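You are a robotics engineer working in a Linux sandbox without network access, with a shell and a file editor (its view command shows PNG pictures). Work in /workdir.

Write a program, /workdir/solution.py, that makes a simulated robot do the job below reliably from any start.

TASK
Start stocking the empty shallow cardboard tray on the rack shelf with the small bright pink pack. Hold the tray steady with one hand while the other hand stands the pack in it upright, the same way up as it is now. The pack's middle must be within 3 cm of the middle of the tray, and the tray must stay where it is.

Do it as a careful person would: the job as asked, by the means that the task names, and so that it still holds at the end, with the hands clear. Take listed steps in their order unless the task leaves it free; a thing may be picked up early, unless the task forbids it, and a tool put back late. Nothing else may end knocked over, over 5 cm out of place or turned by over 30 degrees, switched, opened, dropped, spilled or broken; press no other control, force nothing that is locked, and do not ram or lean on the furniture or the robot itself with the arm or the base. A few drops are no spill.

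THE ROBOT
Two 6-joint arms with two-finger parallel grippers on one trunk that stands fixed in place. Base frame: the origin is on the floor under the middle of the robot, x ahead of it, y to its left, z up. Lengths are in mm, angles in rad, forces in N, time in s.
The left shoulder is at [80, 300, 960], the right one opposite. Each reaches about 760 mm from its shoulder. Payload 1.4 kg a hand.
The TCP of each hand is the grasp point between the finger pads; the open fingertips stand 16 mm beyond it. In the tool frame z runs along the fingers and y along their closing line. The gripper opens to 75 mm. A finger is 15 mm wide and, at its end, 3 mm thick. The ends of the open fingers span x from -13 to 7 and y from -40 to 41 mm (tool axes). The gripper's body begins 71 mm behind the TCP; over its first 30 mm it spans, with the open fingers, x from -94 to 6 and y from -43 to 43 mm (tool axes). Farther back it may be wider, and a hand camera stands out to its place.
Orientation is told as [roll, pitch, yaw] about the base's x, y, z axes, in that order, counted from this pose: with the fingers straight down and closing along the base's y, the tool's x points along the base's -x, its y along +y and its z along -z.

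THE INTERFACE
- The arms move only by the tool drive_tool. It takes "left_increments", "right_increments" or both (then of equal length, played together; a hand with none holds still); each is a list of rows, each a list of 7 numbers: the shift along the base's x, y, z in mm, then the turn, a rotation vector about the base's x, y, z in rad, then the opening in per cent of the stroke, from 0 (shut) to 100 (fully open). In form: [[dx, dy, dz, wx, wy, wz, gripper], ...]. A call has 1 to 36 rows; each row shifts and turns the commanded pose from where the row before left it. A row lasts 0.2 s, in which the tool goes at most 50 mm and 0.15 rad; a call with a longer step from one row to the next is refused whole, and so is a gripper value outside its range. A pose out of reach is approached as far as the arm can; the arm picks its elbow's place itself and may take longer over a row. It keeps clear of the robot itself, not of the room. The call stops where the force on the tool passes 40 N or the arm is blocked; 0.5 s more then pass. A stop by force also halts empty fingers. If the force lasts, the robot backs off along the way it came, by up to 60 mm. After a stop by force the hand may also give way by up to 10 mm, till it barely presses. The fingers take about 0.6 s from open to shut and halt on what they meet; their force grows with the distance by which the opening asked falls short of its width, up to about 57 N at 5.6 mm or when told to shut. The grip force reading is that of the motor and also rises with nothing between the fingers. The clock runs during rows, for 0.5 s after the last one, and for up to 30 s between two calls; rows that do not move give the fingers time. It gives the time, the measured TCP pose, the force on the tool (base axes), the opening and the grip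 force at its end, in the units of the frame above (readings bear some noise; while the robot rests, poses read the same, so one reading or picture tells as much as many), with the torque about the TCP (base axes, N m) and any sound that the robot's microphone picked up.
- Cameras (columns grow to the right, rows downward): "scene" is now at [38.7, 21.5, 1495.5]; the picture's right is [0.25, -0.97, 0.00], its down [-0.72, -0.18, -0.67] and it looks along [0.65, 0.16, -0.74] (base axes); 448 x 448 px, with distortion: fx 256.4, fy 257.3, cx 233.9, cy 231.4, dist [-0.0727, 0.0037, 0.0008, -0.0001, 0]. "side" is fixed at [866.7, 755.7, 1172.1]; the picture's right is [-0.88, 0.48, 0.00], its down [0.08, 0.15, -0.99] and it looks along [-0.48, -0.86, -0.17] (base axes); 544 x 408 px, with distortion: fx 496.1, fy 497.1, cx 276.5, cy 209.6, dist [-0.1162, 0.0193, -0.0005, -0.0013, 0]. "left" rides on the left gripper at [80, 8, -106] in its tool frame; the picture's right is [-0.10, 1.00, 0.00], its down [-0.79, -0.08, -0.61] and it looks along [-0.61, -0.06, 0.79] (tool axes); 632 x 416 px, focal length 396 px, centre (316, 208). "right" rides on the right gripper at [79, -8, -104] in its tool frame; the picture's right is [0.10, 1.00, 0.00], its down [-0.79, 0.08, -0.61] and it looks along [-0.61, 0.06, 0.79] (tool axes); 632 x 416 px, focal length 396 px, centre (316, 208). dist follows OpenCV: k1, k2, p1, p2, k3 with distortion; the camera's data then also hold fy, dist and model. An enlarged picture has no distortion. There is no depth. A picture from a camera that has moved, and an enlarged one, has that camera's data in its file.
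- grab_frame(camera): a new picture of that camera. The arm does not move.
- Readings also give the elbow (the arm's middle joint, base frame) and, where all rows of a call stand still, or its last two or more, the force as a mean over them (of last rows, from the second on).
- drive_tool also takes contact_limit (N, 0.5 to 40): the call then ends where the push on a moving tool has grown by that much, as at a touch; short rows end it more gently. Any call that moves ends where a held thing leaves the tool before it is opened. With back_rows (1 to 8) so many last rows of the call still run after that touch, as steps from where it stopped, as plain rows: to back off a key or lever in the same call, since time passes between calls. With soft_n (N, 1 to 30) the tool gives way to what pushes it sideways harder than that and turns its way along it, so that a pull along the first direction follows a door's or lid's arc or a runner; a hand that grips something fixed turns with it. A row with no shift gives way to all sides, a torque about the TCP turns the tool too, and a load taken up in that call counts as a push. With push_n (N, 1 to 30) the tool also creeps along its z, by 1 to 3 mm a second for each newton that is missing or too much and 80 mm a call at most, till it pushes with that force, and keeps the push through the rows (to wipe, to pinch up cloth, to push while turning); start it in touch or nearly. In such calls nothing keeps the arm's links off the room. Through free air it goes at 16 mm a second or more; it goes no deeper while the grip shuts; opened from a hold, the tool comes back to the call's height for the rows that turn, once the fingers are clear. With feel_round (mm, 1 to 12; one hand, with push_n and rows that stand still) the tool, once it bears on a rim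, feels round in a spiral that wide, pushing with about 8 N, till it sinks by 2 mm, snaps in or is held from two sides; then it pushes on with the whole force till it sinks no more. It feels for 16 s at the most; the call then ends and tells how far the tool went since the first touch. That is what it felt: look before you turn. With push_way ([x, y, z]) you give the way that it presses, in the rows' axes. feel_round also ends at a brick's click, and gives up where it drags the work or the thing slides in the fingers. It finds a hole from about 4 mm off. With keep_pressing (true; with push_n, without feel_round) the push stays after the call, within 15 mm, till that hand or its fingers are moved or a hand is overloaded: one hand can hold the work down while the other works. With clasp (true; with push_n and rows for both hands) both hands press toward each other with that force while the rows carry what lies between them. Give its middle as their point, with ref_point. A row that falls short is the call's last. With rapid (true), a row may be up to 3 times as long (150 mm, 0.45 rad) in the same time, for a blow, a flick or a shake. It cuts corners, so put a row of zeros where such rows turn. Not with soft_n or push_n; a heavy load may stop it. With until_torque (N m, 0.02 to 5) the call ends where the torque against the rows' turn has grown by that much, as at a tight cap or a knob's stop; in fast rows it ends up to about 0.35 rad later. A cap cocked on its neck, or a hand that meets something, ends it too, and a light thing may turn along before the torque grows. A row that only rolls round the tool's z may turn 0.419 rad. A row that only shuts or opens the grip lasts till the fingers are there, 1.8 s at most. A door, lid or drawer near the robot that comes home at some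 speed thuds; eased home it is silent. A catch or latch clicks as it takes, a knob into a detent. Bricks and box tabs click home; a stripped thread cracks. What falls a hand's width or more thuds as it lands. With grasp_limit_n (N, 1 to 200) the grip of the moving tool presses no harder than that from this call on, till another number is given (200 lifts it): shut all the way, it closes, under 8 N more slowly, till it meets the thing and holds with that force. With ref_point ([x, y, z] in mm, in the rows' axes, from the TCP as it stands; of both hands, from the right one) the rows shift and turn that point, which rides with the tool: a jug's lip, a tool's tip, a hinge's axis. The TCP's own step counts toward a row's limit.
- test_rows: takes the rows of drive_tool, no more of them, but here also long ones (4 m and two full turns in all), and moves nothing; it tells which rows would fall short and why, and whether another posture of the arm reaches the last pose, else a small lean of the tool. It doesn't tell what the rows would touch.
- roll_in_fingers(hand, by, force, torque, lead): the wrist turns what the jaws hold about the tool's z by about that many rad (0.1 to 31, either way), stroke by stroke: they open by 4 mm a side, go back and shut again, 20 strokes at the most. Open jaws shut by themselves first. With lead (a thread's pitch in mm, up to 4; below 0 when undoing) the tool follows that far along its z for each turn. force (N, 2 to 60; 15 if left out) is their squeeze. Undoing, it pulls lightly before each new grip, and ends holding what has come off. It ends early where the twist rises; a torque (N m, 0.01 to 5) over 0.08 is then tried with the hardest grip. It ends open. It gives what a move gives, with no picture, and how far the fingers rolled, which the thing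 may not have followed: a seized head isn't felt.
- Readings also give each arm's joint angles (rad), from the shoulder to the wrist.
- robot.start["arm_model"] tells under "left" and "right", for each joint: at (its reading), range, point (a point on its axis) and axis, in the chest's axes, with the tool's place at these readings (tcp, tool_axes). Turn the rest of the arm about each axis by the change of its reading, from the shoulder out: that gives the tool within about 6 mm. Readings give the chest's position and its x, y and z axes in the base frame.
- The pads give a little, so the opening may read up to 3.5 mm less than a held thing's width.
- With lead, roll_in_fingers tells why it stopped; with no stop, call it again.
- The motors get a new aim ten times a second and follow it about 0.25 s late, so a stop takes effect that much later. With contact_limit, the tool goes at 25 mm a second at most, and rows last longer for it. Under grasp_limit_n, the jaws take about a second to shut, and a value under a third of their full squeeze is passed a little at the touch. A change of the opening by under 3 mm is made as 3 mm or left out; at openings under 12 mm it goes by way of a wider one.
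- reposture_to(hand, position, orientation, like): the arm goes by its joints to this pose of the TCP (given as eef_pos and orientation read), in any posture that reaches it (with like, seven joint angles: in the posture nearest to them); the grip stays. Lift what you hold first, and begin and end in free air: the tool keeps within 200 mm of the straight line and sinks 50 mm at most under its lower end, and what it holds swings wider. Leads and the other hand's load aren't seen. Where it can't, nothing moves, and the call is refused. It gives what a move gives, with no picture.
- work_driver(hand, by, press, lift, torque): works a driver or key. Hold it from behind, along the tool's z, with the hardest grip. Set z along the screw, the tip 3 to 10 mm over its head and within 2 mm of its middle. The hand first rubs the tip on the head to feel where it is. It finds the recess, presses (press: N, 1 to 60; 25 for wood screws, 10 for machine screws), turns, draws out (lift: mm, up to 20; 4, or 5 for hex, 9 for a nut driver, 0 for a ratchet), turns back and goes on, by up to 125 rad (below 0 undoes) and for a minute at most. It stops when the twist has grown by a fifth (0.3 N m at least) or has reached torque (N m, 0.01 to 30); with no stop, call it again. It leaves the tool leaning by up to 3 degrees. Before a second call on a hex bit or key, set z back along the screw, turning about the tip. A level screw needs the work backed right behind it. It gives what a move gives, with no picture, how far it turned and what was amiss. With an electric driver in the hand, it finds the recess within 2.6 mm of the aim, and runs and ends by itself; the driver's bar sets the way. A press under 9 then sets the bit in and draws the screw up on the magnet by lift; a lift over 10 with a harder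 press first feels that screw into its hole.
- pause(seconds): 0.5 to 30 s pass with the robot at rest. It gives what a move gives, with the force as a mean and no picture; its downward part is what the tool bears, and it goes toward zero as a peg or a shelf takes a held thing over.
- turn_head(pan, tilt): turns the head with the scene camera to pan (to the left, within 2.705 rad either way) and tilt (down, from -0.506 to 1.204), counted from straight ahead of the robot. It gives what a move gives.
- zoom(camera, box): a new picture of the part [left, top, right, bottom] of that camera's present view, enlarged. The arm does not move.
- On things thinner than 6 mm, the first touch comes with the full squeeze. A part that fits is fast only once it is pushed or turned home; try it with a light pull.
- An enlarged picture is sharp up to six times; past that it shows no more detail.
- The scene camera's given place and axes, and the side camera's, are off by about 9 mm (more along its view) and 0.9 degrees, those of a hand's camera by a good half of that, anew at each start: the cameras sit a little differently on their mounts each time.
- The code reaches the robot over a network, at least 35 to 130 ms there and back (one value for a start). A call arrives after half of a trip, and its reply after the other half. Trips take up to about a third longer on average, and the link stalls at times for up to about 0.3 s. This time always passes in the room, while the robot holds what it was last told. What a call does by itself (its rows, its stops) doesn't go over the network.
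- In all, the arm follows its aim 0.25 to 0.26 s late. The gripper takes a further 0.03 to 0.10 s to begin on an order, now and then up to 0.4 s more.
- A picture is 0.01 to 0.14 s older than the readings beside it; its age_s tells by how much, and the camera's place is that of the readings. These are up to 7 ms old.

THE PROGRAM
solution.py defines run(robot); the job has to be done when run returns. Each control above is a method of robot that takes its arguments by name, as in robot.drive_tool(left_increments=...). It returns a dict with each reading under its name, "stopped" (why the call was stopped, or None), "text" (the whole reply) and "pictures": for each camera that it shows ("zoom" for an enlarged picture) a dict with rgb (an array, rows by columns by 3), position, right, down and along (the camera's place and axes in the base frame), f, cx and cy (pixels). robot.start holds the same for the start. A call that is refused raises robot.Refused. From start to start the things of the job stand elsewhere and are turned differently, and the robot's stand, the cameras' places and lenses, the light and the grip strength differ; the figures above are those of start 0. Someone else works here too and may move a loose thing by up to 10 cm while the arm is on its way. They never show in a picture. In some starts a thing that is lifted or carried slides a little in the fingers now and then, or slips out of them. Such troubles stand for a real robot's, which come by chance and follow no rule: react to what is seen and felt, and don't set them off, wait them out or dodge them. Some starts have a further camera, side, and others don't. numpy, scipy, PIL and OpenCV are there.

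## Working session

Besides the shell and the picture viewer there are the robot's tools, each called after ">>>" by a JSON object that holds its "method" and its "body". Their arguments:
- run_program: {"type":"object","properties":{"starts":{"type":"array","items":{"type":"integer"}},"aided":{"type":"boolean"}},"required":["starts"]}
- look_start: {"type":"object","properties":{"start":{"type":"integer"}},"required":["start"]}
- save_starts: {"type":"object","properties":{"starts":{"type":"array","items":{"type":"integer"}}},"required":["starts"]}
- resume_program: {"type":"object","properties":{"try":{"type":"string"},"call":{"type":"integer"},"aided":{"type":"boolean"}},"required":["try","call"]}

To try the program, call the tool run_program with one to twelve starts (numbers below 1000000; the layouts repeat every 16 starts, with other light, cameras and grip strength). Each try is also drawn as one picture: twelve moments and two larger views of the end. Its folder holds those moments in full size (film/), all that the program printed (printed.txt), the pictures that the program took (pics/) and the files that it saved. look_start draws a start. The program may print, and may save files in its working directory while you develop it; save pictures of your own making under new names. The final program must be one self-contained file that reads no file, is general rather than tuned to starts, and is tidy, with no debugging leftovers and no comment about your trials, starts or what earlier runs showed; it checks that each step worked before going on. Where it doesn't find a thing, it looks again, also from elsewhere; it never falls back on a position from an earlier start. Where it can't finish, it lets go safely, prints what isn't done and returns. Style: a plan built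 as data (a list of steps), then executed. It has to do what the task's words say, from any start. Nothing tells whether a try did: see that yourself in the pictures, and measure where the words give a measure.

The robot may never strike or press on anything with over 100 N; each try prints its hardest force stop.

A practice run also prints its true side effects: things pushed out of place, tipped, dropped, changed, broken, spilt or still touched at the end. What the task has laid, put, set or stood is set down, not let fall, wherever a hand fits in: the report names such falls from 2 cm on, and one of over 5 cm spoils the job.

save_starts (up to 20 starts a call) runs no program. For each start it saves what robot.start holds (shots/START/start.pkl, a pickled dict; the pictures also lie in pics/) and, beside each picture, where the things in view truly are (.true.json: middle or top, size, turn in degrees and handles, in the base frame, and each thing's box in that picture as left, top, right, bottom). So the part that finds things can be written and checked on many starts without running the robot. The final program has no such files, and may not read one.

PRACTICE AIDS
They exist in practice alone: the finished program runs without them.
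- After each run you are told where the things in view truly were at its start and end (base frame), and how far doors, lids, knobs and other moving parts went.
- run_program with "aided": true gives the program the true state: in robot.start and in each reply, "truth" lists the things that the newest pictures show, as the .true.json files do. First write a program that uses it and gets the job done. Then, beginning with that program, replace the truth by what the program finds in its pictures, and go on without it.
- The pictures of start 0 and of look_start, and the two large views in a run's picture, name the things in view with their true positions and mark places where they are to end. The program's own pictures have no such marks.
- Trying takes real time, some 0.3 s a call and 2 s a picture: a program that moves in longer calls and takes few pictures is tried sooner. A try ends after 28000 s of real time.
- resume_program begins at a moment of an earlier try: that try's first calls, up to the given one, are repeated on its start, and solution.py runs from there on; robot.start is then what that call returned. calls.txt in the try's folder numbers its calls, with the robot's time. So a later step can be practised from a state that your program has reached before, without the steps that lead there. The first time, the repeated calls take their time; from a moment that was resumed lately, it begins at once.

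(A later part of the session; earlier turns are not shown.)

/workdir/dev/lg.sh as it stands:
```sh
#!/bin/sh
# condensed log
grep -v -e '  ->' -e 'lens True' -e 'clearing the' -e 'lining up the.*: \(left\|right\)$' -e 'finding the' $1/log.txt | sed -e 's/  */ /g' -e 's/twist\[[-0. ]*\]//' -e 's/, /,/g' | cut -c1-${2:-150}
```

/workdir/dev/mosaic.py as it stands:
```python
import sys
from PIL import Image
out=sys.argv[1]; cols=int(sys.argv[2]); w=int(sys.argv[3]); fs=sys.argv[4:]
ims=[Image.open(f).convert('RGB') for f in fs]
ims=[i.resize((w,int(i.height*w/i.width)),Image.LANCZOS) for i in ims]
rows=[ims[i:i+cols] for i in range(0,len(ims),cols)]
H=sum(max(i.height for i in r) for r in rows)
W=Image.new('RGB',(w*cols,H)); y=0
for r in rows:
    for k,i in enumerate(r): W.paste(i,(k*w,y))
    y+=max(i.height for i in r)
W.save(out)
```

>>> {"method": "run_program", "body": {"starts": [18,20,23,24,26,27,28,30], "aided": true}}

```text
start 18: the program ran to its end; ended at 132 s after 95 calls; force stops 0; side effects: none; picture: runs/020_start18/film.png
truly, at the start (base frame, mm): cardboard tray middle [432.0, 230.0, 887.0], turned -100.0 degrees; liner pack middle [596.0, 172.0, 902.0], turned -175.0 degrees; delivery tray top [432.0, 230.0, 876.0], turned -100.0 degrees
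truly, at the end (base frame, mm): cardboard tray middle [427.0, 232.0, 887.0], turned -99.0 degrees; liner pack middle [432.0, 233.0, 907.0]; delivery tray top [427.0, 232.0, 876.0], turned -99.0 degrees
truly, parts that move: soap pump slides from 0 (shut) to 13 (open) mm: -0 at the start, -0 to -0 on the way, -0 at the end
Done: the pack stands in the middle of the tray.

start 20: the program ran to its end; ended at 210 s after 118 calls; force stops 0; side effects: none; picture: runs/020_start20/film.png
truly, at the start (base frame, mm): cardboard tray middle [441.0, 58.0, 887.0], turned -174.0 degrees; liner pack middle [669.0, 38.0, 902.0], turned -82.0 degrees; delivery tray top [441.0, 58.0, 876.0], turned -174.0 degrees
truly, at the end (base frame, mm): cardboard tray middle [441.0, 58.0, 887.0], turned -174.0 degrees; liner pack middle [651.0, 86.0, 903.0]; delivery tray top [441.0, 58.0, 876.0], turned -174.0 degrees
Trouble in holding the tray: the tray is not where it was.
Trouble in holding the tray: the tray is not where it was.
Trouble in holding the tray: the tray is not where it was.
Trouble in holding the tray: the tray is not where it was.
Not done: the pack does not stand in the middle of the tray.

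start 23: the program ran to its end; ended at 84 s after 59 calls; force stops 0; side effects: none; picture: runs/020_start23/film.png
truly, at the start (base frame, mm): cardboard tray middle [454.0, 7.0, 887.0], turned -87.0 degrees; liner pack middle [593.0, 15.0, 902.0], turned -178.0 degrees; delivery tray top [454.0, 7.0, 876.0], turned -87.0 degrees; black flask flip lid middle [444.0, -404.0, 532.0], turned to 0.5 degrees (shut 0.0, open 125.0); black flask lock ring middle [413.0, -379.0, 511.0], turned to 0.0 degrees (shut 0.0, open 120.0); black flask button middle [414.0, -380.0, 504.0], slid to -0.0 (shut 0.0, open 3.0); black flask head middle [443.0, -403.0, 504.0], turned -128.0 degrees; green flask flip lid middle [442.0, -508.0, 527.0], turned to 0.6 degrees (shut 0.0, open 125.0); green flask lock ring middle [412.0, -491.0, 507.0], turned to 0.0 degrees (shut 0.0, open 120.0); green flask button middle [413.0, -491.0, 500.0], slid to -0.0 (shut 0.0, open 3.0)
truly, at the end (base frame, mm): cardboard tray middle [454.0, 8.0, 887.0], turned -87.0 degrees; liner pack middle [453.0, 12.0, 907.0]; delivery tray top [454.0, 8.0, 876.0], turned -87.0 degrees
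truly, parts that move: black flask flip lid turns from 0 (shut) to 125 (open) degrees: 0.5 at the start, 0.5 to 0.5 on the way, 0.5 at the end; black flask lock ring turns from 0 (shut) to 120 (open) degrees: 0 at the start, 0 to 0 on the way, 0 at the end; black flask button slides from 0 (shut) to 3 (open) mm: -0 at the start, -0 to -0 on the way, -0 at the end; green flask flip lid turns from 0 (shut) to 125 (open) degrees: 0.6 at the start, 0.6 to 0.6 on the way, 0.6 at the end; green flask lock ring turns from 0 (shut) to 120 (open) degrees: 0 at the start, 0 to 0 on the way, 0 at the end; green flask button slides from 0 (shut) to 3 (open) mm: -0 at the start, -0 to -0 on the way, -0 at the end; soap pump slides from 0 (shut) to 13 (open) mm: -0 at the start, -0 to -0 on the way, -0 at the end
Done: the pack stands in the middle of the tray.

start 24: the program ran to its end; ended at 159 s after 100 calls; force stops 0; side effects: none; picture: runs/020_start24/film.png
truly, at the start (base frame, mm): cardboard tray middle [473.0, 201.0, 887.0], turned -96.0 degrees; liner pack middle [670.0, 105.0, 902.0], turned 22.0 degrees; delivery tray top [473.0, 201.0, 876.0], turned -96.0 degrees; black flask flip lid middle [444.0, -354.0, 532.0], turned to 0.5 degrees (shut 0.0, open 125.0); black flask lock ring middle [413.0, -329.0, 511.0], turned to 0.0 degrees (shut 0.0, open 120.0); black flask button middle [414.0, -330.0, 504.0], slid to -0.0 (shut 0.0, open 3.0); black flask head middle [443.0, -353.0, 504.0], turned -128.0 degrees; green flask flip lid middle [442.0, -458.0, 527.0], turned to 0.6 degrees (shut 0.0, open 125.0); green flask lock ring middle [412.0, -441.0, 507.0], turned to 0.0 degrees (shut 0.0, open 120.0); green flask button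 middle [413.0, -441.0, 500.0], slid to -0.0 (shut 0.0, open 3.0); green flask head middle [442.0, -458.0, 500.0], turned -120.0 degrees
truly, at the end (base frame, mm): cardboard tray middle [473.0, 201.0, 887.0], turned -96.0 degrees; liner pack middle [654.0, 152.0, 903.0]; delivery tray top [473.0, 201.0, 876.0], turned -96.0 degrees
truly, parts that move: black flask flip lid turns from 0 (shut) to 125 (open) degrees: 0.5 at the start, 0.5 to 0.5 on the way, 0.5 at the end; black flask lock ring turns from 0 (shut) to 120 (open) degrees: 0 at the start, 0 to 0 on the way, 0 at the end; black flask button slides from 0 (shut) to 3 (open) mm: -0 at the start, -0 to -0 on the way, -0 at the end; green flask flip lid turns from 0 (shut) to 125 (open) degrees: 0.6 at the start, 0.6 to 0.6 on the way, 0.6 at the end; green flask lock ring turns from 0 (shut) to 120 (open) degrees: 0 at the start, 0 to 0 on the way, 0 at the end; green flask button slides from 0 (shut) to 3 (open) mm: -0 at the start, -0 to -0 on the way, -0 at the end
Trouble in holding the tray: the tray is not where it was.
Trouble in holding the tray: the tray is not where it was.
Trouble in holding the tray: the tray is not where it was.
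Trouble in holding the tray: the tray is not where it was.
Not done: the pack does not stand in the middle of the tray.

start 26: the program ran to its end; ended at 142 s after 95 calls; force stops 0; side effects: none; picture: runs/020_start26/film.png
truly, at the start (base frame, mm): cardboard tray middle [452.0, 12.0, 887.0], turned 106.0 degrees; liner pack middle [694.0, -60.0, 902.0], turned 145.0 degrees; delivery tray top [452.0, 12.0, 876.0], turned 106.0 degrees; black flask flip lid middle [444.0, -354.0, 532.0], turned to 0.5 degrees (shut 0.0, open 125.0); black flask lock ring middle [413.0, -329.0, 511.0], turned to 0.0 degrees (shut 0.0, open 120.0); black flask button middle [414.0, -330.0, 504.0], slid to -0.0 (shut 0.0, open 3.0); black flask head middle [443.0, -353.0, 504.0], turned -128.0 degrees; green flask flip lid middle [442.0, -458.0, 527.0], turned to 0.6 degrees (shut 0.0, open 125.0); green flask lock ring middle [412.0, -441.0, 507.0], turned to 0.0 degrees (shut 0.0, open 120.0); green flask button middle [413.0, -441.0, 500.0], slid to -0.0 (shut 0.0, open 3.0); green flask head middle [442.0, -458.0, 500.0], turned -120.0 degrees
truly, at the end (base frame, mm): cardboard tray middle [452.0, 12.0, 887.0], turned 105.0 degrees; liner pack middle [450.0, 17.0, 907.0]; delivery tray top [452.0, 12.0, 876.0], turned 105.0 degrees
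truly, parts that move: black flask flip lid turns from 0 (shut) to 125 (open) degrees: 0.5 at the start, 0.5 to 0.5 on the way, 0.5 at the end; black flask lock ring turns from 0 (shut) to 120 (open) degrees: 0 at the start, 0 to 0 on the way, 0 at the end; black flask button slides from 0 (shut) to 3 (open) mm: -0 at the start, -0 to -0 on the way, -0 at the end; green flask flip lid turns from 0 (shut) to 125 (open) degrees: 0.6 at the start, 0.6 to 0.6 on the way, 0.6 at the end; green flask lock ring turns from 0 (shut) to 120 (open) degrees: 0 at the start, 0 to 0 on the way, 0 at the end; green flask button slides from 0 (shut) to 3 (open) mm: -0 at the start, -0 to -0 on the way, -0 at the end; soap pump slides from 0 (shut) to 13 (open) mm: -0 at the start, -0 to -0 on the way, -0 at the end
Done: the pack stands in the middle of the tray.

start 27: the program ran to its end; ended at 142 s after 96 calls; force stops 0; side effects: none; picture: runs/020_start27/film.png
truly, at the start (base frame, mm): cardboard tray middle [530.0, 66.0, 887.0], turned -6.0 degrees; liner pack middle [489.0, -144.0, 902.0], turned 123.0 degrees; delivery tray top [530.0, 66.0, 876.0], turned -6.0 degrees; black flask flip lid middle [444.0, -404.0, 532.0], turned to 0.5 degrees (shut 0.0, open 125.0); black flask lock ring middle [413.0, -379.0, 511.0], turned to 0.0 degrees (shut 0.0, open 120.0); black flask button middle [414.0, -380.0, 504.0], slid to -0.0 (shut 0.0, open 3.0); black flask head middle [443.0, -403.0, 504.0], turned -128.0 degrees; green flask flip lid middle [442.0, -508.0, 527.0], turned to 0.6 degrees (shut 0.0, open 125.0); green flask lock ring middle [412.0, -491.0, 507.0], turned to 0.0 degrees (shut 0.0, open 120.0); green flask button middle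 [413.0, -491.0, 500.0], slid to -0.0 (shut 0.0, open 3.0)
truly, at the end (base frame, mm): cardboard tray middle [530.0, 66.0, 887.0], turned -6.0 degrees; liner pack middle [489.0, -144.0, 902.0], turned 123.0 degrees; delivery tray top [530.0, 66.0, 876.0], turned -6.0 degrees
truly, parts that move: black flask flip lid turns from 0 (shut) to 125 (open) degrees: 0.5 at the start, 0.5 to 0.5 on the way, 0.5 at the end; black flask lock ring turns from 0 (shut) to 120 (open) degrees: 0 at the start, 0 to 0 on the way, 0 at the end; black flask button slides from 0 (shut) to 3 (open) mm: -0 at the start, -0 to -0 on the way, -0 at the end; green flask flip lid turns from 0 (shut) to 125 (open) degrees: 0.6 at the start, 0.6 to 0.6 on the way, 0.6 at the end; green flask lock ring turns from 0 (shut) to 120 (open) degrees: 0 at the start, 0 to 0 on the way, 0 at the end; green flask button slides from 0 (shut) to 3 (open) mm: -0 at the start, -0 to -0 on the way, -0 at the end
Trouble in holding the tray: the tray is not where it was.
Trouble in holding the tray: the tray is not where it was.
Trouble in holding the tray: the tray is not where it was.
Trouble in holding the tray: the tray is not where it was.
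Trouble in holding the tray: the tray is not where it was.
Not done: the pack does not stand in the middle of the tray.

start 28: the program ran to its end; ended at 139 s after 100 calls; force stops 0; side effects: none; picture: runs/020_start28/film.png
truly, at the start (base frame, mm): cardboard tray middle [485.0, 31.0, 887.0], turned 102.0 degrees; liner pack middle [754.0, -93.0, 902.0], turned -134.0 degrees; delivery tray top [485.0, 31.0, 876.0], turned 102.0 degrees; black flask flip lid middle [494.0, -404.0, 532.0], turned to 0.5 degrees (shut 0.0, open 125.0); black flask lock ring middle [463.0, -379.0, 511.0], turned to 0.0 degrees (shut 0.0, open 120.0); black flask button middle [464.0, -380.0, 504.0], slid to -0.0 (shut 0.0, open 3.0); black flask head middle [493.0, -403.0, 504.0], turned -128.0 degrees
truly, at the end (base frame, mm): cardboard tray middle [483.0, 35.0, 887.0], turned 102.0 degrees; liner pack middle [485.0, 32.0, 907.0]; delivery tray top [483.0, 35.0, 876.0], turned 102.0 degrees
truly, parts that move: black flask flip lid turns from 0 (shut) to 125 (open) degrees: 0.5 at the start, 0.5 to 0.5 on the way, 0.5 at the end; black flask lock ring turns from 0 (shut) to 120 (open) degrees: 0 at the start, 0 to 0 on the way, 0 at the end; black flask button slides from 0 (shut) to 3 (open) mm: -0 at the start, -0 to -0 on the way, -0 at the end; soap pump slides from 0 (shut) to 13 (open) mm: -0 at the start, -0 to -0 on the way, -0 at the end
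Done: the pack stands in the middle of the tray.

start 30: the program ran to its end; ended at 77 s after 58 calls; force stops 0; side effects: none; picture: runs/020_start30/film.png
truly, at the start (base frame, mm): cardboard tray middle [425.0, -175.0, 887.0], turned 92.0 degrees; liner pack middle [595.0, -125.0, 902.0], turned -29.0 degrees; delivery tray top [425.0, -175.0, 876.0], turned 92.0 degrees; black flask flip lid middle [394.0, -404.0, 532.0], turned to 0.5 degrees (shut 0.0, open 125.0); black flask lock ring middle [363.0, -379.0, 511.0], turned to 0.0 degrees (shut 0.0, open 120.0); black flask button middle [364.0, -380.0, 504.0], slid to -0.0 (shut 0.0, open 3.0); green flask flip lid middle [392.0, -508.0, 527.0], turned to 0.6 degrees (shut 0.0, open 125.0); black flask head middle [393.0, -403.0, 504.0], turned -128.0 degrees; green flask lock ring middle [362.0, -491.0, 507.0], turned to 0.0 degrees (shut 0.0, open 120.0); green flask button middle [363.0, -491.0, 500.0], slid to -0.0 (shut 0.0, open 3.0); green flask head middle [392.0, -508.0, 500.0], turned -120.0 degrees
truly, at the end (base frame, mm): cardboard tray middle [426.0, -175.0, 887.0], turned 92.0 degrees; liner pack middle [425.0, -171.0, 907.0]; delivery tray top [426.0, -175.0, 876.0], turned 92.0 degrees
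truly, parts that move: black flask flip lid turns from 0 (shut) to 125 (open) degrees: 0.5 at the start, 0.5 to 0.5 on the way, 0.5 at the end; black flask lock ring turns from 0 (shut) to 120 (open) degrees: 0 at the start, 0 to 0 on the way, 0 at the end; black flask button slides from 0 (shut) to 3 (open) mm: -0 at the start, -0 to -0 on the way, -0 at the end; green flask flip lid turns from 0 (shut) to 125 (open) degrees: 0.6 at the start, 0.6 to 0.6 on the way, 0.6 at the end; green flask lock ring turns from 0 (shut) to 120 (open) degrees: 0 at the start, 0 to 0 on the way, 0 at the end; green flask button slides from 0 (shut) to 3 (open) mm: -0 at the start, -0 to -0 on the way, -0 at the end; bench scale tare button slides from 0 (shut) to 2 (open) mm: -0 at the start, -0 to -0 on the way, -0 at the end
Done: the pack stands in the middle of the tray.
```

```bash
cd /workdir && for s in 20 24 27; do dev/lg.sh runs/020_start$s | grep -v -e settle -e ' c[0-9]' -e grip | grep -m1 -B6 PRINT | sed 's/C\[.*//' ; echo; done; for s in 18 28; do dev/lg.sh runs/020_start$s | sed -n '/holding the/,/taking the/p' | sed 's/L\[.*//'; done; python dev/mosaic.py dev/m.png 3 500 $(ls runs/020_start20/fit*.jpg | tail -2) $(ls runs/020_start24/fit*.jpg | tail -2) $(ls runs/020_start27/fit*.jpg | tail -2)
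```

```text
 survey tray [445,64,887 y6] pack [657,91,902 y-25] 
 #47 match tray met0.99 shift[-4.4 3.5 5.5] twist[-0. -0.1 0.1] y6 
 #50 match tray met0.97 shift[-0.6 0.5 -0.6] twist[ 0. -0.2 -0.1] y6 
#51 holding the tray: right at(302,-1,h29 az96 p33) o2
 #54 match tray met0.71 shift[ 5.7 1.4 -3.1]  y6 
 #57 match tray met0.37 shift[0.8 0.5 1.4]  y6 
PRINT Trouble in holding the tray: the tray is not where it was.

#32 setting the pack down: (642,152,h40 az-33 p48)
 survey tray [480,196,887 y84] pack [663,147,902 y-18] 
 #42 match tray met0.98 shift[-6.6 5.5 4. ] twist[-0.1 0. -0.1] y84 
 #45 match tray met0.99 shift[4.6 4.4 9.5] twist[ 2.4 -2.1 -0.1] y84 
#46 holding the tray: right at(415,53,h29 az-6 p28) o2
 #49 match tray met0.59 shift[-31.2 3.6 -10.4]  y84 
PRINT Trouble in holding the tray: the tray is not where it was.

 survey tray [542,63,887 y-6] pack [500,-148,902 y-57] 
 #8 match tray met0.99 shift[-3.8 -8.6 4.2] twist[-2.3 -3.4 3. ] y-6 
 #11 match tray met0.99 shift[ 16.7 -21.2 -0.3] twist[-2. 1.9 2.7] y-6 
#12 holding the tray: left at(430,153,h29 az-6 p38) o2
 #15 match tray met0.93 shift[-1.7 -4.3 1.9]  y-6 
 #18 match tray met0.99 shift[-18.7 2.7 1.9]  y-6 
PRINT Trouble in holding the tray: the tray is not where it was.

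#48 holding the tray: right at(346,123,h28 az81 p43) o2
 #49 grip right (44.0,) 45.1 (242,-446,h133 az-38 p17)
 #51 match tray met0.94 shift[ 1.7 -2.8 -2.8]  y81 C[432,230,887]-100.0 
 #53 settle err [0.3 1.6 0.4] [ 0.4 -0. ]
 #54 match tray met0.95 shift[ 0.5 1.8 -4.4]  y81 C[432,230,887]-100.0 
 #58 settle err [0.1 1.4 0.9] [0.1 0.1]
 #65 settle err [ 0. -0.8 -1.9] [-0.1 -0.4]
 #66 match tray met0.95 shift[ 0.7 6.4 -2.5]  y81 C[432,230,887]-100.0 
 #68 settle err [-2.4 0.7 -1.2] [ 0.6 -0. ]
 #69 grip right (1.5,) 2.6 (344,123,h27 az81 p43)
 #70 match tray met0.95 shift[ 1. 0.9 -0.1]  y81 C[428,232,887]-99.0 
#70 taking the pack: left at(594,196,h40 az-3 p34) o42
#55 holding the tray: left at(459,176,h29 az12 p23) o2
 #56 grip left (44.0,) 44.9 (247,448,h137 az39 p18)
 #58 match tray met0.75 shift[ 9.1 -3.8 1.4]  y-78 C[485,31,887]102.0 
 #64 settle err [-0.7 0.3 -1.3] [ 0. -0.2]
 #65 match tray met0.85 shift[-0.6 1. -0.1]  y-78 C[485,31,887]102.0 
 #65 settle err [-1.6 1.2 -1.4] [-0. -0.2]
 #67 settle err [0.2 1.5 0.5] [0.2 0.2]
 #68 match tray met0.87 shift[1.8 1.8 0.7]  y-78 C[485,31,887]102.0 
 #69 settle err [ 1.3 1.5 -0.1] [ 0. -0.1]
 #70 grip left (1.5,) 2.7 (460,177,h28 az12 p23)
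 #71 match tray met0.99 shift[-5.5 -2.4 -2. ]  y-78 C[484,34,892]102.0 
#71 taking the pack: right at(663,-125,h40 az30 p50) o42
```

View /workdir/dev/m.png

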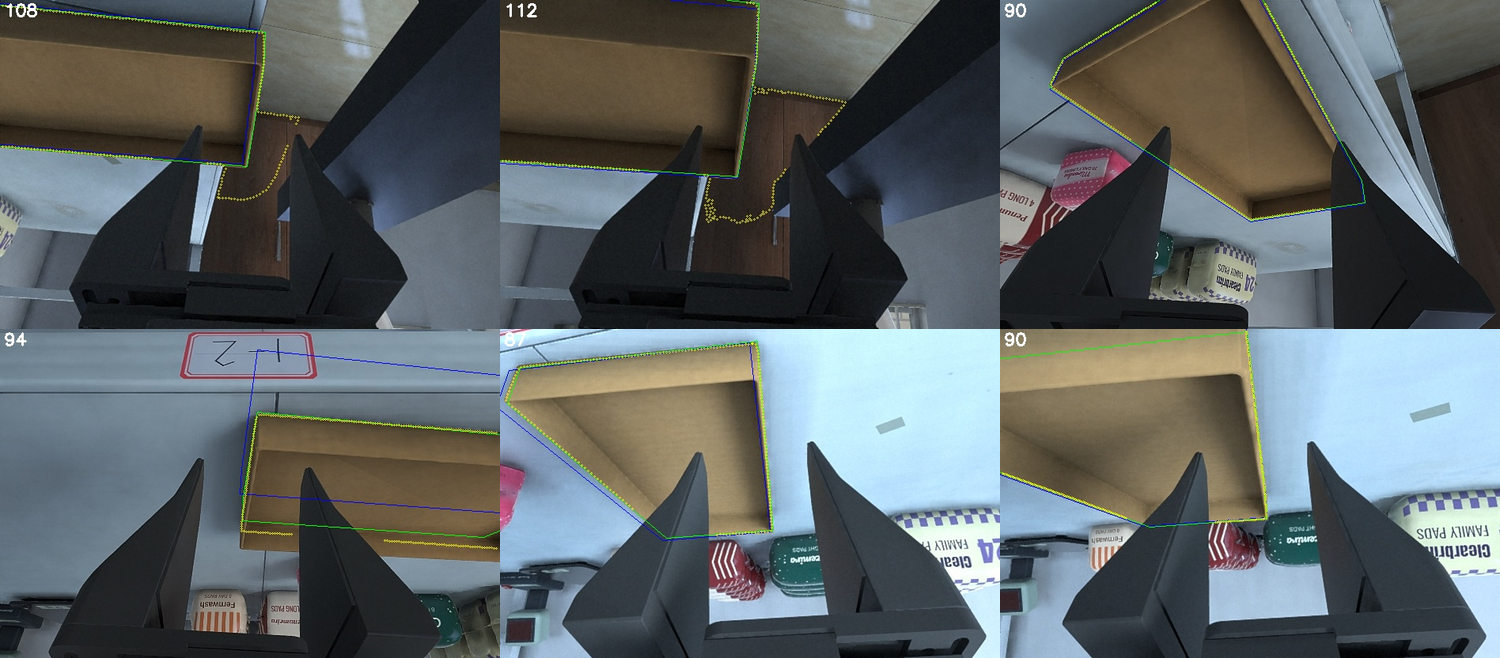

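```bash
cd /workdir; ls; wc -l dev/*.py; cat dev/mk.sh; cat dev/lg.sh
```

```text
dev
pics
runs
shots
solution.py
start0
    17 dev/colors.py
    10 dev/err.py
    15 dev/exp1.py
    13 dev/exp2.py
    12 dev/exp3.py
    39 dev/exp_common.py
    64 dev/hooks.py
    38 dev/kin.py
   402 dev/lib.py
   922 dev/main.py
   896 dev/main_b.py
    12 dev/mosaic.py
    14 dev/off.py
    32 dev/plantest.py
    17 dev/reach.py
    11 dev/summ.py
    20 dev/t1.py
    15 dev/t2.py
    29 dev/t3.py
    12 dev/t5.py
    13 dev/t6.py
    43 dev/t7.py
    31 dev/vis.py
  2677 total
#!/bin/sh
# mk.sh [clean | extra files]
cd /workdir/dev
if [ "$1" = clean ]; then cp main.py ../solution.py; else cat main.py hooks.py "$@" > ../solution.py; fi
python -m pyflakes main.py 2>/dev/null; python -c "import ast;ast.parse(open('../solution.py').read())"
#!/bin/sh
# condensed log
grep -v -e '  ->' -e 'lens True' -e 'clearing the' -e 'lining up the.*: \(left\|right\)$' -e 'finding the' $1/log.txt | sed -e 's/  */ /g' -e 's/twist\[[-0. ]*\]//' -e 's/, /,/g' | cut -c1-${2:-150}
```

```bash
cd /workdir; sed -n 1,470p dev/main.py
```

```text
"""Stand the small pink pack in the middle of the cardboard tray while the other hand holds the tray.

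The head camera finds both things; each hand's camera lines that hand up with them. A pack that is too far away
or lies across the arm is first pinched, drawn nearer and turned. Lengths are in mm and angles in rad.
A pose is (x, y, z, azimuth, pitch): the jaws close along a level line, and the fingers lean by pitch from
straight down toward azimuth.
"""
from collections import namedtuple
from itertools import product
from operator import itemgetter

import cv2
import numpy as np
from scipy.optimize import least_squares
from scipy.spatial.distance import cdist
from scipy.spatial.transform import Rotation

rad, norm = np.radians, np.linalg.norm

SHELF_Z = 872.0
TRAY = np.array([300.0, 160.0, 30.0])
TRAY_WALL, TRAY_FLOOR = 3.0, 4.0
PACK = np.array([73.0, 52.0, 59.0])
STROKE, GRIP_FORCE = 75.0, 15.0
ROUNDS = 8

UP = np.array([0.0, 0.0, 1.0])
SIDES = {"left": 1, "right": -1}
CORNERS = np.array(list(product((-1.0, 1.0), repeat=3)))
RING = np.array([[np.cos(a), np.sin(a)] for a in np.arange(16) * np.pi / 8])


class Trouble(Exception):
    """A step did not work out."""


def require(condition, complaint):
    if not condition:
        raise Trouble(complaint)


# ------------------------------------------------------------------ geometry
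def turn(vector):
    return cv2.Rodrigues(np.asarray(vector, float))[0]


def turn_between(a, b):
    return Rotation.from_matrix(b @ a.T).as_rotvec()


def heading(angle):
    return np.stack([np.cos(angle), np.sin(angle), np.zeros_like(angle)], -1)


def wrap(angle, period=2 * np.pi):
    return (angle + period / 2) % period - period / 2


def dot(a, b):
    return (a * b).sum(-1)


def grid(*ranges):
    return [values.ravel() for values in np.meshgrid(*ranges, indexing="ij")]


def poses_of(place, azimuth, pitch):
    return np.stack(np.broadcast_arrays(*np.moveaxis(place, -1, 0), azimuth, pitch), -1)


def tool_axes(pose):
    ahead, pitch = heading(pose[..., 3]), pose[..., 4:]
    x = -np.cos(pitch) * ahead - np.sin(pitch) * UP
    z = np.sin(pitch) * ahead - np.cos(pitch) * UP
    return np.stack([x, np.cross(z, x), z], -1)


def backed(pose, back, up, lean=0.0):
    """The pose drawn back against its azimuth and raised."""
    offset = -np.asarray(back)[..., None] * heading(pose[..., 3]) + np.asarray(up)[..., None] * UP
    return poses_of(pose[..., :3] + offset, pose[..., 3], pose[..., 4] + lean)


def path(*poses, count=4):
    """Poses along straight legs through the given ones, on a new axis before the last."""
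    poses = np.broadcast_arrays(*poses)
    legs = [a + (b - a) * k / count for a, b in zip(poses, poses[1:]) for k in range(count)]
    return np.stack(legs + [poses[-1]], -2)


def mirrored(*balls):
    return np.unique([[*(corner * ball[:3]), ball[3]] for ball in balls for corner in CORNERS], axis=0)


class Thing:
    """A thing that stands level. Its shape is the hull of some balls (x, y, z, radius) about its middle."""

    def __init__(self, size, balls, x, y, yaw, foot=SHELF_Z):
        self.size, self.balls, self.yaw, self.foot = size, balls, yaw, foot
        self.centre = np.array([x, y, foot + size[2] / 2])
        self.axes = turn(yaw * UP)

    def moved(self, dx, dy, dyaw, foot=None):
        x, y, _ = self.centre
        return Thing(self.size, self.balls, x + dx, y + dy, self.yaw + dyaw, foot or self.foot)

    def beside(self, points):
        """The level distance of points from the thing's footprint; below zero within it."""
        q = np.abs((points - self.centre) @ self.axes)[..., :2] - self.size[:2] / 2
        return norm(np.maximum(q, 0), axis=-1) + np.minimum(q.max(-1), 0)

    def above(self, points):
        return np.maximum(points[..., 2] - self.foot - self.size[2], 0)


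TRAY_BALLS = mirrored([*TRAY / 2, 0.0])
PACK_BALLS = mirrored([28.0, 19.4, 23.4, 6.8], [41.0, 14.0, 0.0, 0.0])


def room(tray, points, radii):
    """How far balls stay from the shelf and from the tray's floor and walls, at the least."""
    beside = tray.beside(points)
    wall = np.hypot(np.maximum(np.abs(beside + TRAY_WALL / 2) - TRAY_WALL / 2, 0), tray.above(points))
    floor = points[..., 2] - SHELF_Z - TRAY_FLOOR * (beside < 0)
    return (np.minimum(wall, floor) - radii).min(-1)


# ------------------------------------------------------------------ pictures
def disc(size):
    return cv2.getStructuringElement(cv2.MORPH_ELLIPSE, (size, size))


def opened(mask, size):
    return cv2.morphologyEx(mask.astype(np.uint8), cv2.MORPH_OPEN, disc(size)) > 0


def grown(mask, size):
    return cv2.dilate(mask.astype(np.uint8), disc(size)) > 0


def blobs(mask, least):
    """The connected parts of a mask with at least so many pixels, the largest first."""
    count, labels, stats, _ = cv2.connectedComponentsWithStats(mask.astype(np.uint8))
    areas = stats[:, cv2.CC_STAT_AREA]
    return [labels == k for k in sorted(range(1, count), key=lambda k: -areas[k]) if areas[k] >= least]


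def pixels_of(mask):
    return np.argwhere(mask)[:, ::-1].astype(float)


def filled(shape, points):
    hull = cv2.convexHull(np.clip(points, -5000, 5000).round().astype(np.int32))
    return cv2.fillConvexPoly(np.zeros(shape, np.uint8), hull, 1) > 0


def outside(polygon, points):
    """The signed distance of points from a convex polygon."""
    edges = np.roll(polygon, -1, 0) - polygon
    normals = np.column_stack([edges[:, 1], -edges[:, 0]]) / np.maximum(norm(edges, axis=1), 1e-9)[:, None]
    return (points @ normals.T - dot(polygon, normals)).max(1)


Match = namedtuple("Match", "thing shift twist met")


class View:
    """A picture, its camera and its colours."""

    def __init__(self, picture):
        self.place = np.array(picture["position"], float)
        self.axes = np.column_stack([picture[key] for key in ("right", "down", "along")]).astype(float)
        self.focal = np.array([picture["f"], picture.get("fy", picture["f"])], float)
        self.middle = np.array([picture["cx"], picture["cy"]], float)
        self.barrel = picture["dist"][0] if "dist" in picture else 0.0

        smooth = cv2.GaussianBlur(np.asarray(picture["rgb"], np.float32) / 255, (0, 0), 0.9)
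        red, green, blue = cv2.split(smooth)
        hue, saturation, self.value = cv2.split(cv2.cvtColor(smooth, cv2.COLOR_RGB2HSV))
        self.shape, light = self.value.shape, np.percentile(self.value, 75)
        warmth = (red - blue) / (self.value + 0.02)
        self.red = red - green
        self.purple = (blue - green) / np.maximum(self.red, 0.01)
        self.brown = opened((hue > 18) & (hue < 60) & (warmth > 0.18) & (self.value > 0.07), 3)
        self.pink = (self.red > 0.2 * (red + green + 0.03)) & (np.abs(self.purple - 0.5) < 0.3) & (self.value > 0.5 * light)
        self.border = np.pad(np.zeros(np.subtract(self.shape, 6), bool), 3, constant_values=True)
        self.black = opened((self.value < 0.45 * light) & (warmth < 0.15) & (saturation < 0.5), 5)
        self.gripper = np.zeros(self.shape, bool)

    def project(self, points, shift=(0, 0, 0), twist=(0, 0, 0)):
        local = (points - self.place - shift) @ (turn(twist) @ self.axes)
        depth = np.maximum(local[..., 2:], 5.0)
        flat = local[..., :2] / depth
        return self.middle + self.focal * flat * (1 + self.barrel * dot(flat, flat)[..., None]), depth

    def on_level(self, pixels, z):
        flat = (np.atleast_2d(pixels) - self.middle) / self.focal
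        flat = flat / (1 + self.barrel * dot(flat, flat)[:, None])
        rays = np.column_stack([flat, np.ones(len(flat))]) @ self.axes.T
        return self.place + rays * (z - self.place[2]) / np.minimum(rays[:, 2:], -1e-3)

    def silhouette(self, thing, shift=(0, 0, 0), twist=(0, 0, 0), margin=0.0):
        pixels, depth = self.project(thing.centre + thing.balls[:, :3] @ thing.axes.T, shift, twist)
        radii = (thing.balls[:, 3:] + margin) * self.focal[0] / depth
        if radii.any():
            pixels = (pixels[:, None] + RING * radii[:, None]).reshape(-1, 2)
        return pixels[cv2.convexHull(pixels.astype(np.float32), returnPoints=False)[:, 0]]

    def around(self, thing, margin):
        """The region of the picture within margin (mm) of a thing."""
        return filled(self.shape, self.silhouette(thing, margin=margin))

    def edge(self, mask, hidden=False):
        """Points on a mask's edge where nothing cuts the thing off."""
        contours = cv2.findContours(mask.astype(np.uint8), cv2.RETR_EXTERNAL, cv2.CHAIN_APPROX_NONE)[0]
        points = np.concatenate([*contours, np.zeros((0, 1, 2), int)])[:, 0]
        points = points[~(grown(self.gripper | hidden, 13) | self.border)[points[:, 1], points[:, 0]]]
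        return points[::len(points) // 250 + 1].astype(float)

    def tray_edge(self, tray):
        expected = self.around(tray, 0)
        parts = [blob for blob in blobs(self.brown & self.around(tray, 40), 600) if expected[blob].mean() > 0.5]
        return self.edge(np.any([np.zeros(self.shape, bool), *parts], 0))

    def pack_edge(self, pack, tray, margin):
        """The edge of what is pink within margin (mm) of a pack. Dark red, which is less purple, is left out,
        and so are the edges of the white print and of tray walls that stand in front."""
        region = self.around(pack, margin)
        seed = self.pink & region
        if seed.sum() < 60:
            return np.zeros((0, 2))
        seed &= self.value >= np.percentile(self.value[seed], 60)
        mask = region & (self.red > 0.18 * np.median(self.red[seed])) & (self.purple > np.median(self.purple[seed]) - 0.12)
        parts = [blob for blob in blobs(opened(mask, 5), 30) if (blob & seed).sum() > 0.02 * seed.sum()]
        if not parts:
            return np.zeros((0, 2))
        mask &= grown(np.any(parts, 0), 5)
        return self.edge(filled(self.shape, pixels_of(mask)), ~grown(mask, 21) | self.walls_before(pack, tray))

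    def walls_before(self, pack, tray):
        """The region of the tray's walls that stand between the camera and the pack."""
        region = np.zeros(self.shape, bool)
        camera, middle = (np.array([self.place, pack.centre]) - tray.centre) @ tray.axes
        for axis, side in product((0, 1), (-1, 1)):
            if (side * camera[axis] > TRAY[axis] / 2) != (side * middle[axis] > TRAY[axis] / 2):
                wall = CORNERS[CORNERS[:, axis] == side] * (TRAY / 2 + [0, 0, 6])
                region |= filled(self.shape, self.project(tray.centre + wall @ tray.axes.T)[0])
        return region & self.brown

    def match(self, thing, outline, scales, thing_spread=(0, 0, 0), camera_spread=(0,) * 6):
        """Fit a thing's silhouette to an outline, from coarse to fine scales (mm). The thing (x, y, yaw) and the
        camera (shift, twist) give way by their spreads. met is the share of the outline that the fit meets."""
        if len(outline) < 30:
            return Match(thing, np.zeros(3), np.zeros(3), 0.0)
        spread = np.concatenate([thing_spread, camera_spread])
        loose, pixel = spread > 0, norm(thing.centre - self.place) / self.focal[0]

        def unpack(x):
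            values = np.zeros(9)
            values[loose] = x * spread[loose]
            return thing.moved(*values[:3]), values[3:6], values[6:]

        def misses(x):
            return (outside(self.silhouette(*unpack(x)), outline) + 0.5) * pixel

        def residuals(x, scale):
            miss = misses(x) / scale
            return np.concatenate([np.sign(miss) * np.sqrt(np.log1p(miss ** 2) * 150 / len(miss)), x])

        x = np.zeros(loose.sum())
        for scale in scales:
            x = least_squares(residuals, x, args=(scale,), max_nfev=25).x
        return Match(*unpack(x), np.mean(np.exp(-0.5 * (misses(x) / (2 * scales[-1])) ** 2)))

    def fingertips(self):
        """The pixels of the two open fingertips in a hand camera's picture, or None."""
        width = self.shape[1]
        fingers = [blob for blob in blobs(self.black, 3000) if blob[-3:].any()]
        tips = []
        for start, stop in ((width // 5, width // 2), (width // 2, 4 * width // 5)):
            found = pixels_of(np.any(fingers, 0)[:, start:stop]) + [start, 0] if fingers else []
            if not len(found):
                return None
            top = found[:, 1].min()
            tips.append([found[found[:, 1] < top + 6, 0].mean(), top])
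        return np.array(tips)


class Head:
    """The head camera. Its height and tilt are put right by the tray, which lies level and has a known size."""

    def __init__(self, robot):
        self.robot, self.gaze = robot, None
        self.shift, self.twist = np.zeros(3), np.zeros(3)

    def placed(self, picture):
        view = View(picture)
        view.place, view.axes = view.place + self.shift, turn(self.twist) @ view.axes
        return view

    def wide(self, gaze):
        if gaze != self.gaze:
            self.robot.turn_head(pan=gaze[0], tilt=gaze[1])
            self.gaze = gaze
        return self.placed(self.robot.grab_frame(camera="scene")["pictures"]["scene"])

    def close(self, wide, thing, margin):
        pixels, limit = wide.silhouette(thing, margin=margin), np.array(wide.shape[::-1])
        low, high = pixels.min(0), pixels.max(0)
        half = np.clip((high - low).max() / 2, limit.max() / 12, limit.min() / 2)
        middle = np.clip((low + high) / 2, half, limit - half)
        box = [int(value) for value in (*(middle - half), *(middle + half))]
        return self.placed(self.robot.zoom(camera="scene", box=box)["pictures"]["zoom"])

    def find_tray(self, wide, level):
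        best, best_overlap = None, 0.6
        for blob in blobs(wide.brown, 600)[:8]:
            spots = wide.on_level(pixels_of(blob), SHELF_Z + TRAY[2] / 2)[:, :2]
            (x, y), sides, angle = cv2.minAreaRect(spots.astype(np.float32))
            if not (200 < x < 1000 and abs(y) < 700 and 150 < max(sides) < 450):
                continue
            for yaw in (rad(angle), rad(angle + 90)):
                tray = wide.match(Thing(TRAY, TRAY_BALLS, x, y, yaw), wide.edge(blob), (24, 6), (60, 60, 0.4)).thing
                expected = wide.around(tray, 0)
                overlap = (expected & blob).sum() / (expected | blob).sum()
                if overlap > best_overlap:
                    best, best_overlap = tray, overlap
        if best is None:
            return None
        view = self.close(wide, best, 20)
        camera = np.array([3, 3, 10, 0.007, 0.007, 0]) * level
        found = view.match(best, view.tray_edge(best), (8, 3, 1), (20, 20, 0.1), camera)
        if found.met < 0.6:
            return None
        self.shift, self.twist = self.shift + found.shift, self.twist + found.twist
        wide.place, wide.axes = wide.place + found.shift, turn(found.twist) @ wide.axes
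        return found.thing

    def find_pack(self, wide, tray):
        for blob in blobs(grown(wide.pink & (wide.purple > 0.3), 5), 80)[:4]:
            middle = wide.on_level(pixels_of(blob).mean(0), SHELF_Z + PACK[2] / 2)[0]
            if not (200 < middle[0] < 1100 and abs(middle[1]) < 700):
                continue
            guess = Thing(PACK, PACK_BALLS, *middle[:2], 0.0, SHELF_Z + TRAY_FLOOR * (tray.beside(middle) < 0))
            view = self.close(wide, guess, 30)
            edge = view.pack_edge(guess, tray, 30)
            fits = [view.match(guess.moved(0, 0, yaw), edge, (6, 1.5), (30, 30, 0.5)) for yaw in rad(range(0, 180, 30))]
            found = max(fits, key=lambda fit: fit.met)
            if found.met > 0.6:
                return found.thing
        return None


# ------------------------------------------------------------------ the arms
UPPER_ARM, FOREARM, WRIST_LINK = 264.0, 252.2, 74.0
FULL_STRETCH = UPPER_ARM + FOREARM - 3
WRIST_IN_TOOL = np.array([-43.6, 0.0, -166.5])
FINGERTIPS = np.array([[5.0, -38.5, 16.0], [5.0, 38.5, 16.0]])
FINGER_CORNERS = np.array([[x, y, z] for x, z, thick in ((7, 17, 4), (-5, 17, 4), (7, -60, 26), (-94, -55, 26))
                           for y in (0, thick)], float)
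PALM_CORNERS = CORNERS * [52, 45, 12] + [-43, 0, -70]
FINGER_BALLS = np.array([[3.5, 39.5, 13, 3], [-2, 39.5, 13, 3], [2, 42, -2, 5], [0, 45, -18, 7], [-2, 48, -36, 10],
                         [-4, 52, -58, 14], [-45, 52, -55, 16], [-84, 46, -62, 12]])
BODY_BALLS = np.array([[-44, 0, -95, 46], [-44, 0, -166, 42], [-100, 0, -166, 40], [15, 0, -118, 8], [35, 0, -118, 8],
                       [55, 0, -118, 8], *([x, y, -80, 12] for x in (-4, -84) for y in (-33, 33))], float)
CAMERA_BLOCK = np.array([84.0, 8.0, -118.0])


class Hand:
    """One arm. Its true pose is its reading plus the shift and twist that its camera has found."""

    def __init__(self, robot, name):
        self.robot, self.name, self.side = robot, name, SIDES[name]
        self.base = np.array([60.0, 300.0 * self.side, 960.0])
        self.parked = np.array([245.0, 450.0 * self.side, SHELF_Z + 140, rad(39) * self.side, rad(18)])
        self.shift, self.twist = np.zeros(3), np.eye(3)
        self.note(robot.start)
        self.command, self.grip = self.read, STROKE
        view = View(robot.start["pictures"][name])
        self.told_lens = self.read[1].T @ (view.place - self.read[0])
        self.lens, self.lens_axes = self.told_lens, self.read[1].T @ view.axes
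        block = CAMERA_BLOCK * [1, self.side, 1] + 5.5 * CORNERS @ self.lens_axes.T
        self.balls = np.vstack([BODY_BALLS, np.c_[block, np.full(8, 6.0)]])

    # what the arm can do
    def bearing(self, point):
        return np.arctan2(point[..., 1] - self.base[1], point[..., 0] - self.base[0])

    def distance(self, point):
        return norm((point - self.base)[..., :2], axis=-1)

    def as_read(self, pose):
        return pose[..., :3] - self.shift, tool_axes(pose) @ self.twist.T

    def posture(self, place, axes):
        """For readings: the reach that is left (mm; below zero out of reach), shoulder, elbow and forearm's end."""
        wrist, along = place + axes @ WRIST_IN_TOOL, axes[..., 2]
        ahead = heading(self.bearing(wrist))
        shoulder = self.base + 20 * ahead

        def direction(angle):
            return np.sin(angle)[..., None] * ahead + np.cos(angle)[..., None] * UP

        link = np.arctan2(dot(along, ahead), along[..., 2]) % (2 * np.pi)
        span = wrist - WRIST_LINK * direction(link) - shoulder
        stretch = norm(span, axis=-1)
        bend = np.arccos(np.clip((stretch ** 2 - UPPER_ARM ** 2 - FOREARM ** 2) / (2 * UPPER_ARM * FOREARM), -1, 1))
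        upper = np.arctan2(dot(span, ahead), span[..., 2]) - bend * FOREARM / (UPPER_ARM + FOREARM)
        roll = np.arccos(np.clip(dot(direction(link + np.pi / 2), axes[..., 0]), -1, 1))
        swing = np.arcsin(np.clip(np.abs(dot(along, np.cross(UP, ahead))), 0, 1))
        joints = [1.48 - np.abs(link - upper - bend - 0.243), 1.4 - swing, 1.95 - roll, 2.7 - bend]
        left = np.minimum(FULL_STRETCH - stretch, 200 * np.min(joints, 0))
        return left, shoulder, shoulder + UPPER_ARM * direction(upper), shoulder + span

    def within_reach(self, place, axes):
        _, shoulder, _, end = self.posture(place, axes)
        return place - (end - shoulder) * max(1 - FULL_STRETCH / norm(end - shoulder), 0), axes

    def reach(self, pose):
        return self.posture(*self.as_read(pose))[0]

    def body(self, pose, opening=STROKE):
        """The hand as balls: their middles at the poses, and their radii."""
        finger = FINGER_BALLS - [0, (STROKE - opening) / 2, 0, 0]
        balls = np.vstack([finger, finger * [1, -1, 1, 1], self.balls])
        return pose[..., None, :3] + balls[:, :3] @ np.swapaxes(tool_axes(pose), -1, -2), balls[:, 3]

    def limb(self, pose, opening=STROKE):
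        """The hand and the forearm as balls."""
        (points, radii), (_, _, elbow, end) = self.body(pose, opening), self.posture(*self.as_read(pose))
        return np.concatenate([points, path(elbow, end)], -2), np.r_[radii, np.full(5, 45.0)]

    # moving
    def note(self, reply):
        axes = Rotation.from_euler("xyz", reply[self.name + "_orientation"]).as_matrix() @ np.diag([-1, 1, -1])
        self.read = np.array(reply[self.name + "_eef_pos"], float), axes
        self.opening = reply[self.name + "_opening"]

    @property
    def pose(self):
        _, closing, along = (self.read[1] @ self.twist).T
        azimuth = np.arctan2(-closing[0], closing[1])
        return poses_of(self.read[0] + self.shift, azimuth, np.arctan2(along @ heading(azimuth), -along[2]))

    def drive(self, stations, rest, **options):
        """Go through stations (place and axes as they would read). The command keeps the lead that it has on the
        reading. False where the gripper ends the call for a lost load: with a soft load, only a look tells."""
        lead, lead_turn = self.command[0] - self.read[0], self.command[1] @ self.read[1].T
        commands = [self.command] + [self.within_reach(place + lead, lead_turn @ axes) for place, axes in stations]
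        rows, percent = [], float(100 * self.grip / STROKE)
        for (place, axes), (next_place, next_axes) in zip(commands, commands[1:]):
            shift, spin = next_place - place, turn_between(axes, next_axes)
            count = int(max(norm(shift) / 48, norm(spin) / 0.145)) + 1
            rows += [[*map(float, shift / count), *map(float, spin / count), percent]] * count
        rows += [[0.0] * 6 + [percent]] * rest
        for first in range(0, len(rows), 36):
            reply = self.robot.drive_tool(**{self.name + "_increments": rows[first:first + 36]}, **options)
            self.note(reply)
            if reply["stopped"] or "out of reach" in reply["text"]:
                self.command, why = self.read, reply["stopped"] or "out of reach"
                require("left the tool" in why, f"the {self.name} hand did not get through: {why}")
                return False
        self.command = commands[-1]
        return True

    def go(self, *poses, step=35.0):
        """Move through poses along straight legs, by about step (mm) a row."""
        legs, at = [], self.pose
        for pose in poses:
            count = int(max(norm(pose[:3] - at[:3]), 300 * norm(pose[3:] - at[3:])) / step) + 1
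```

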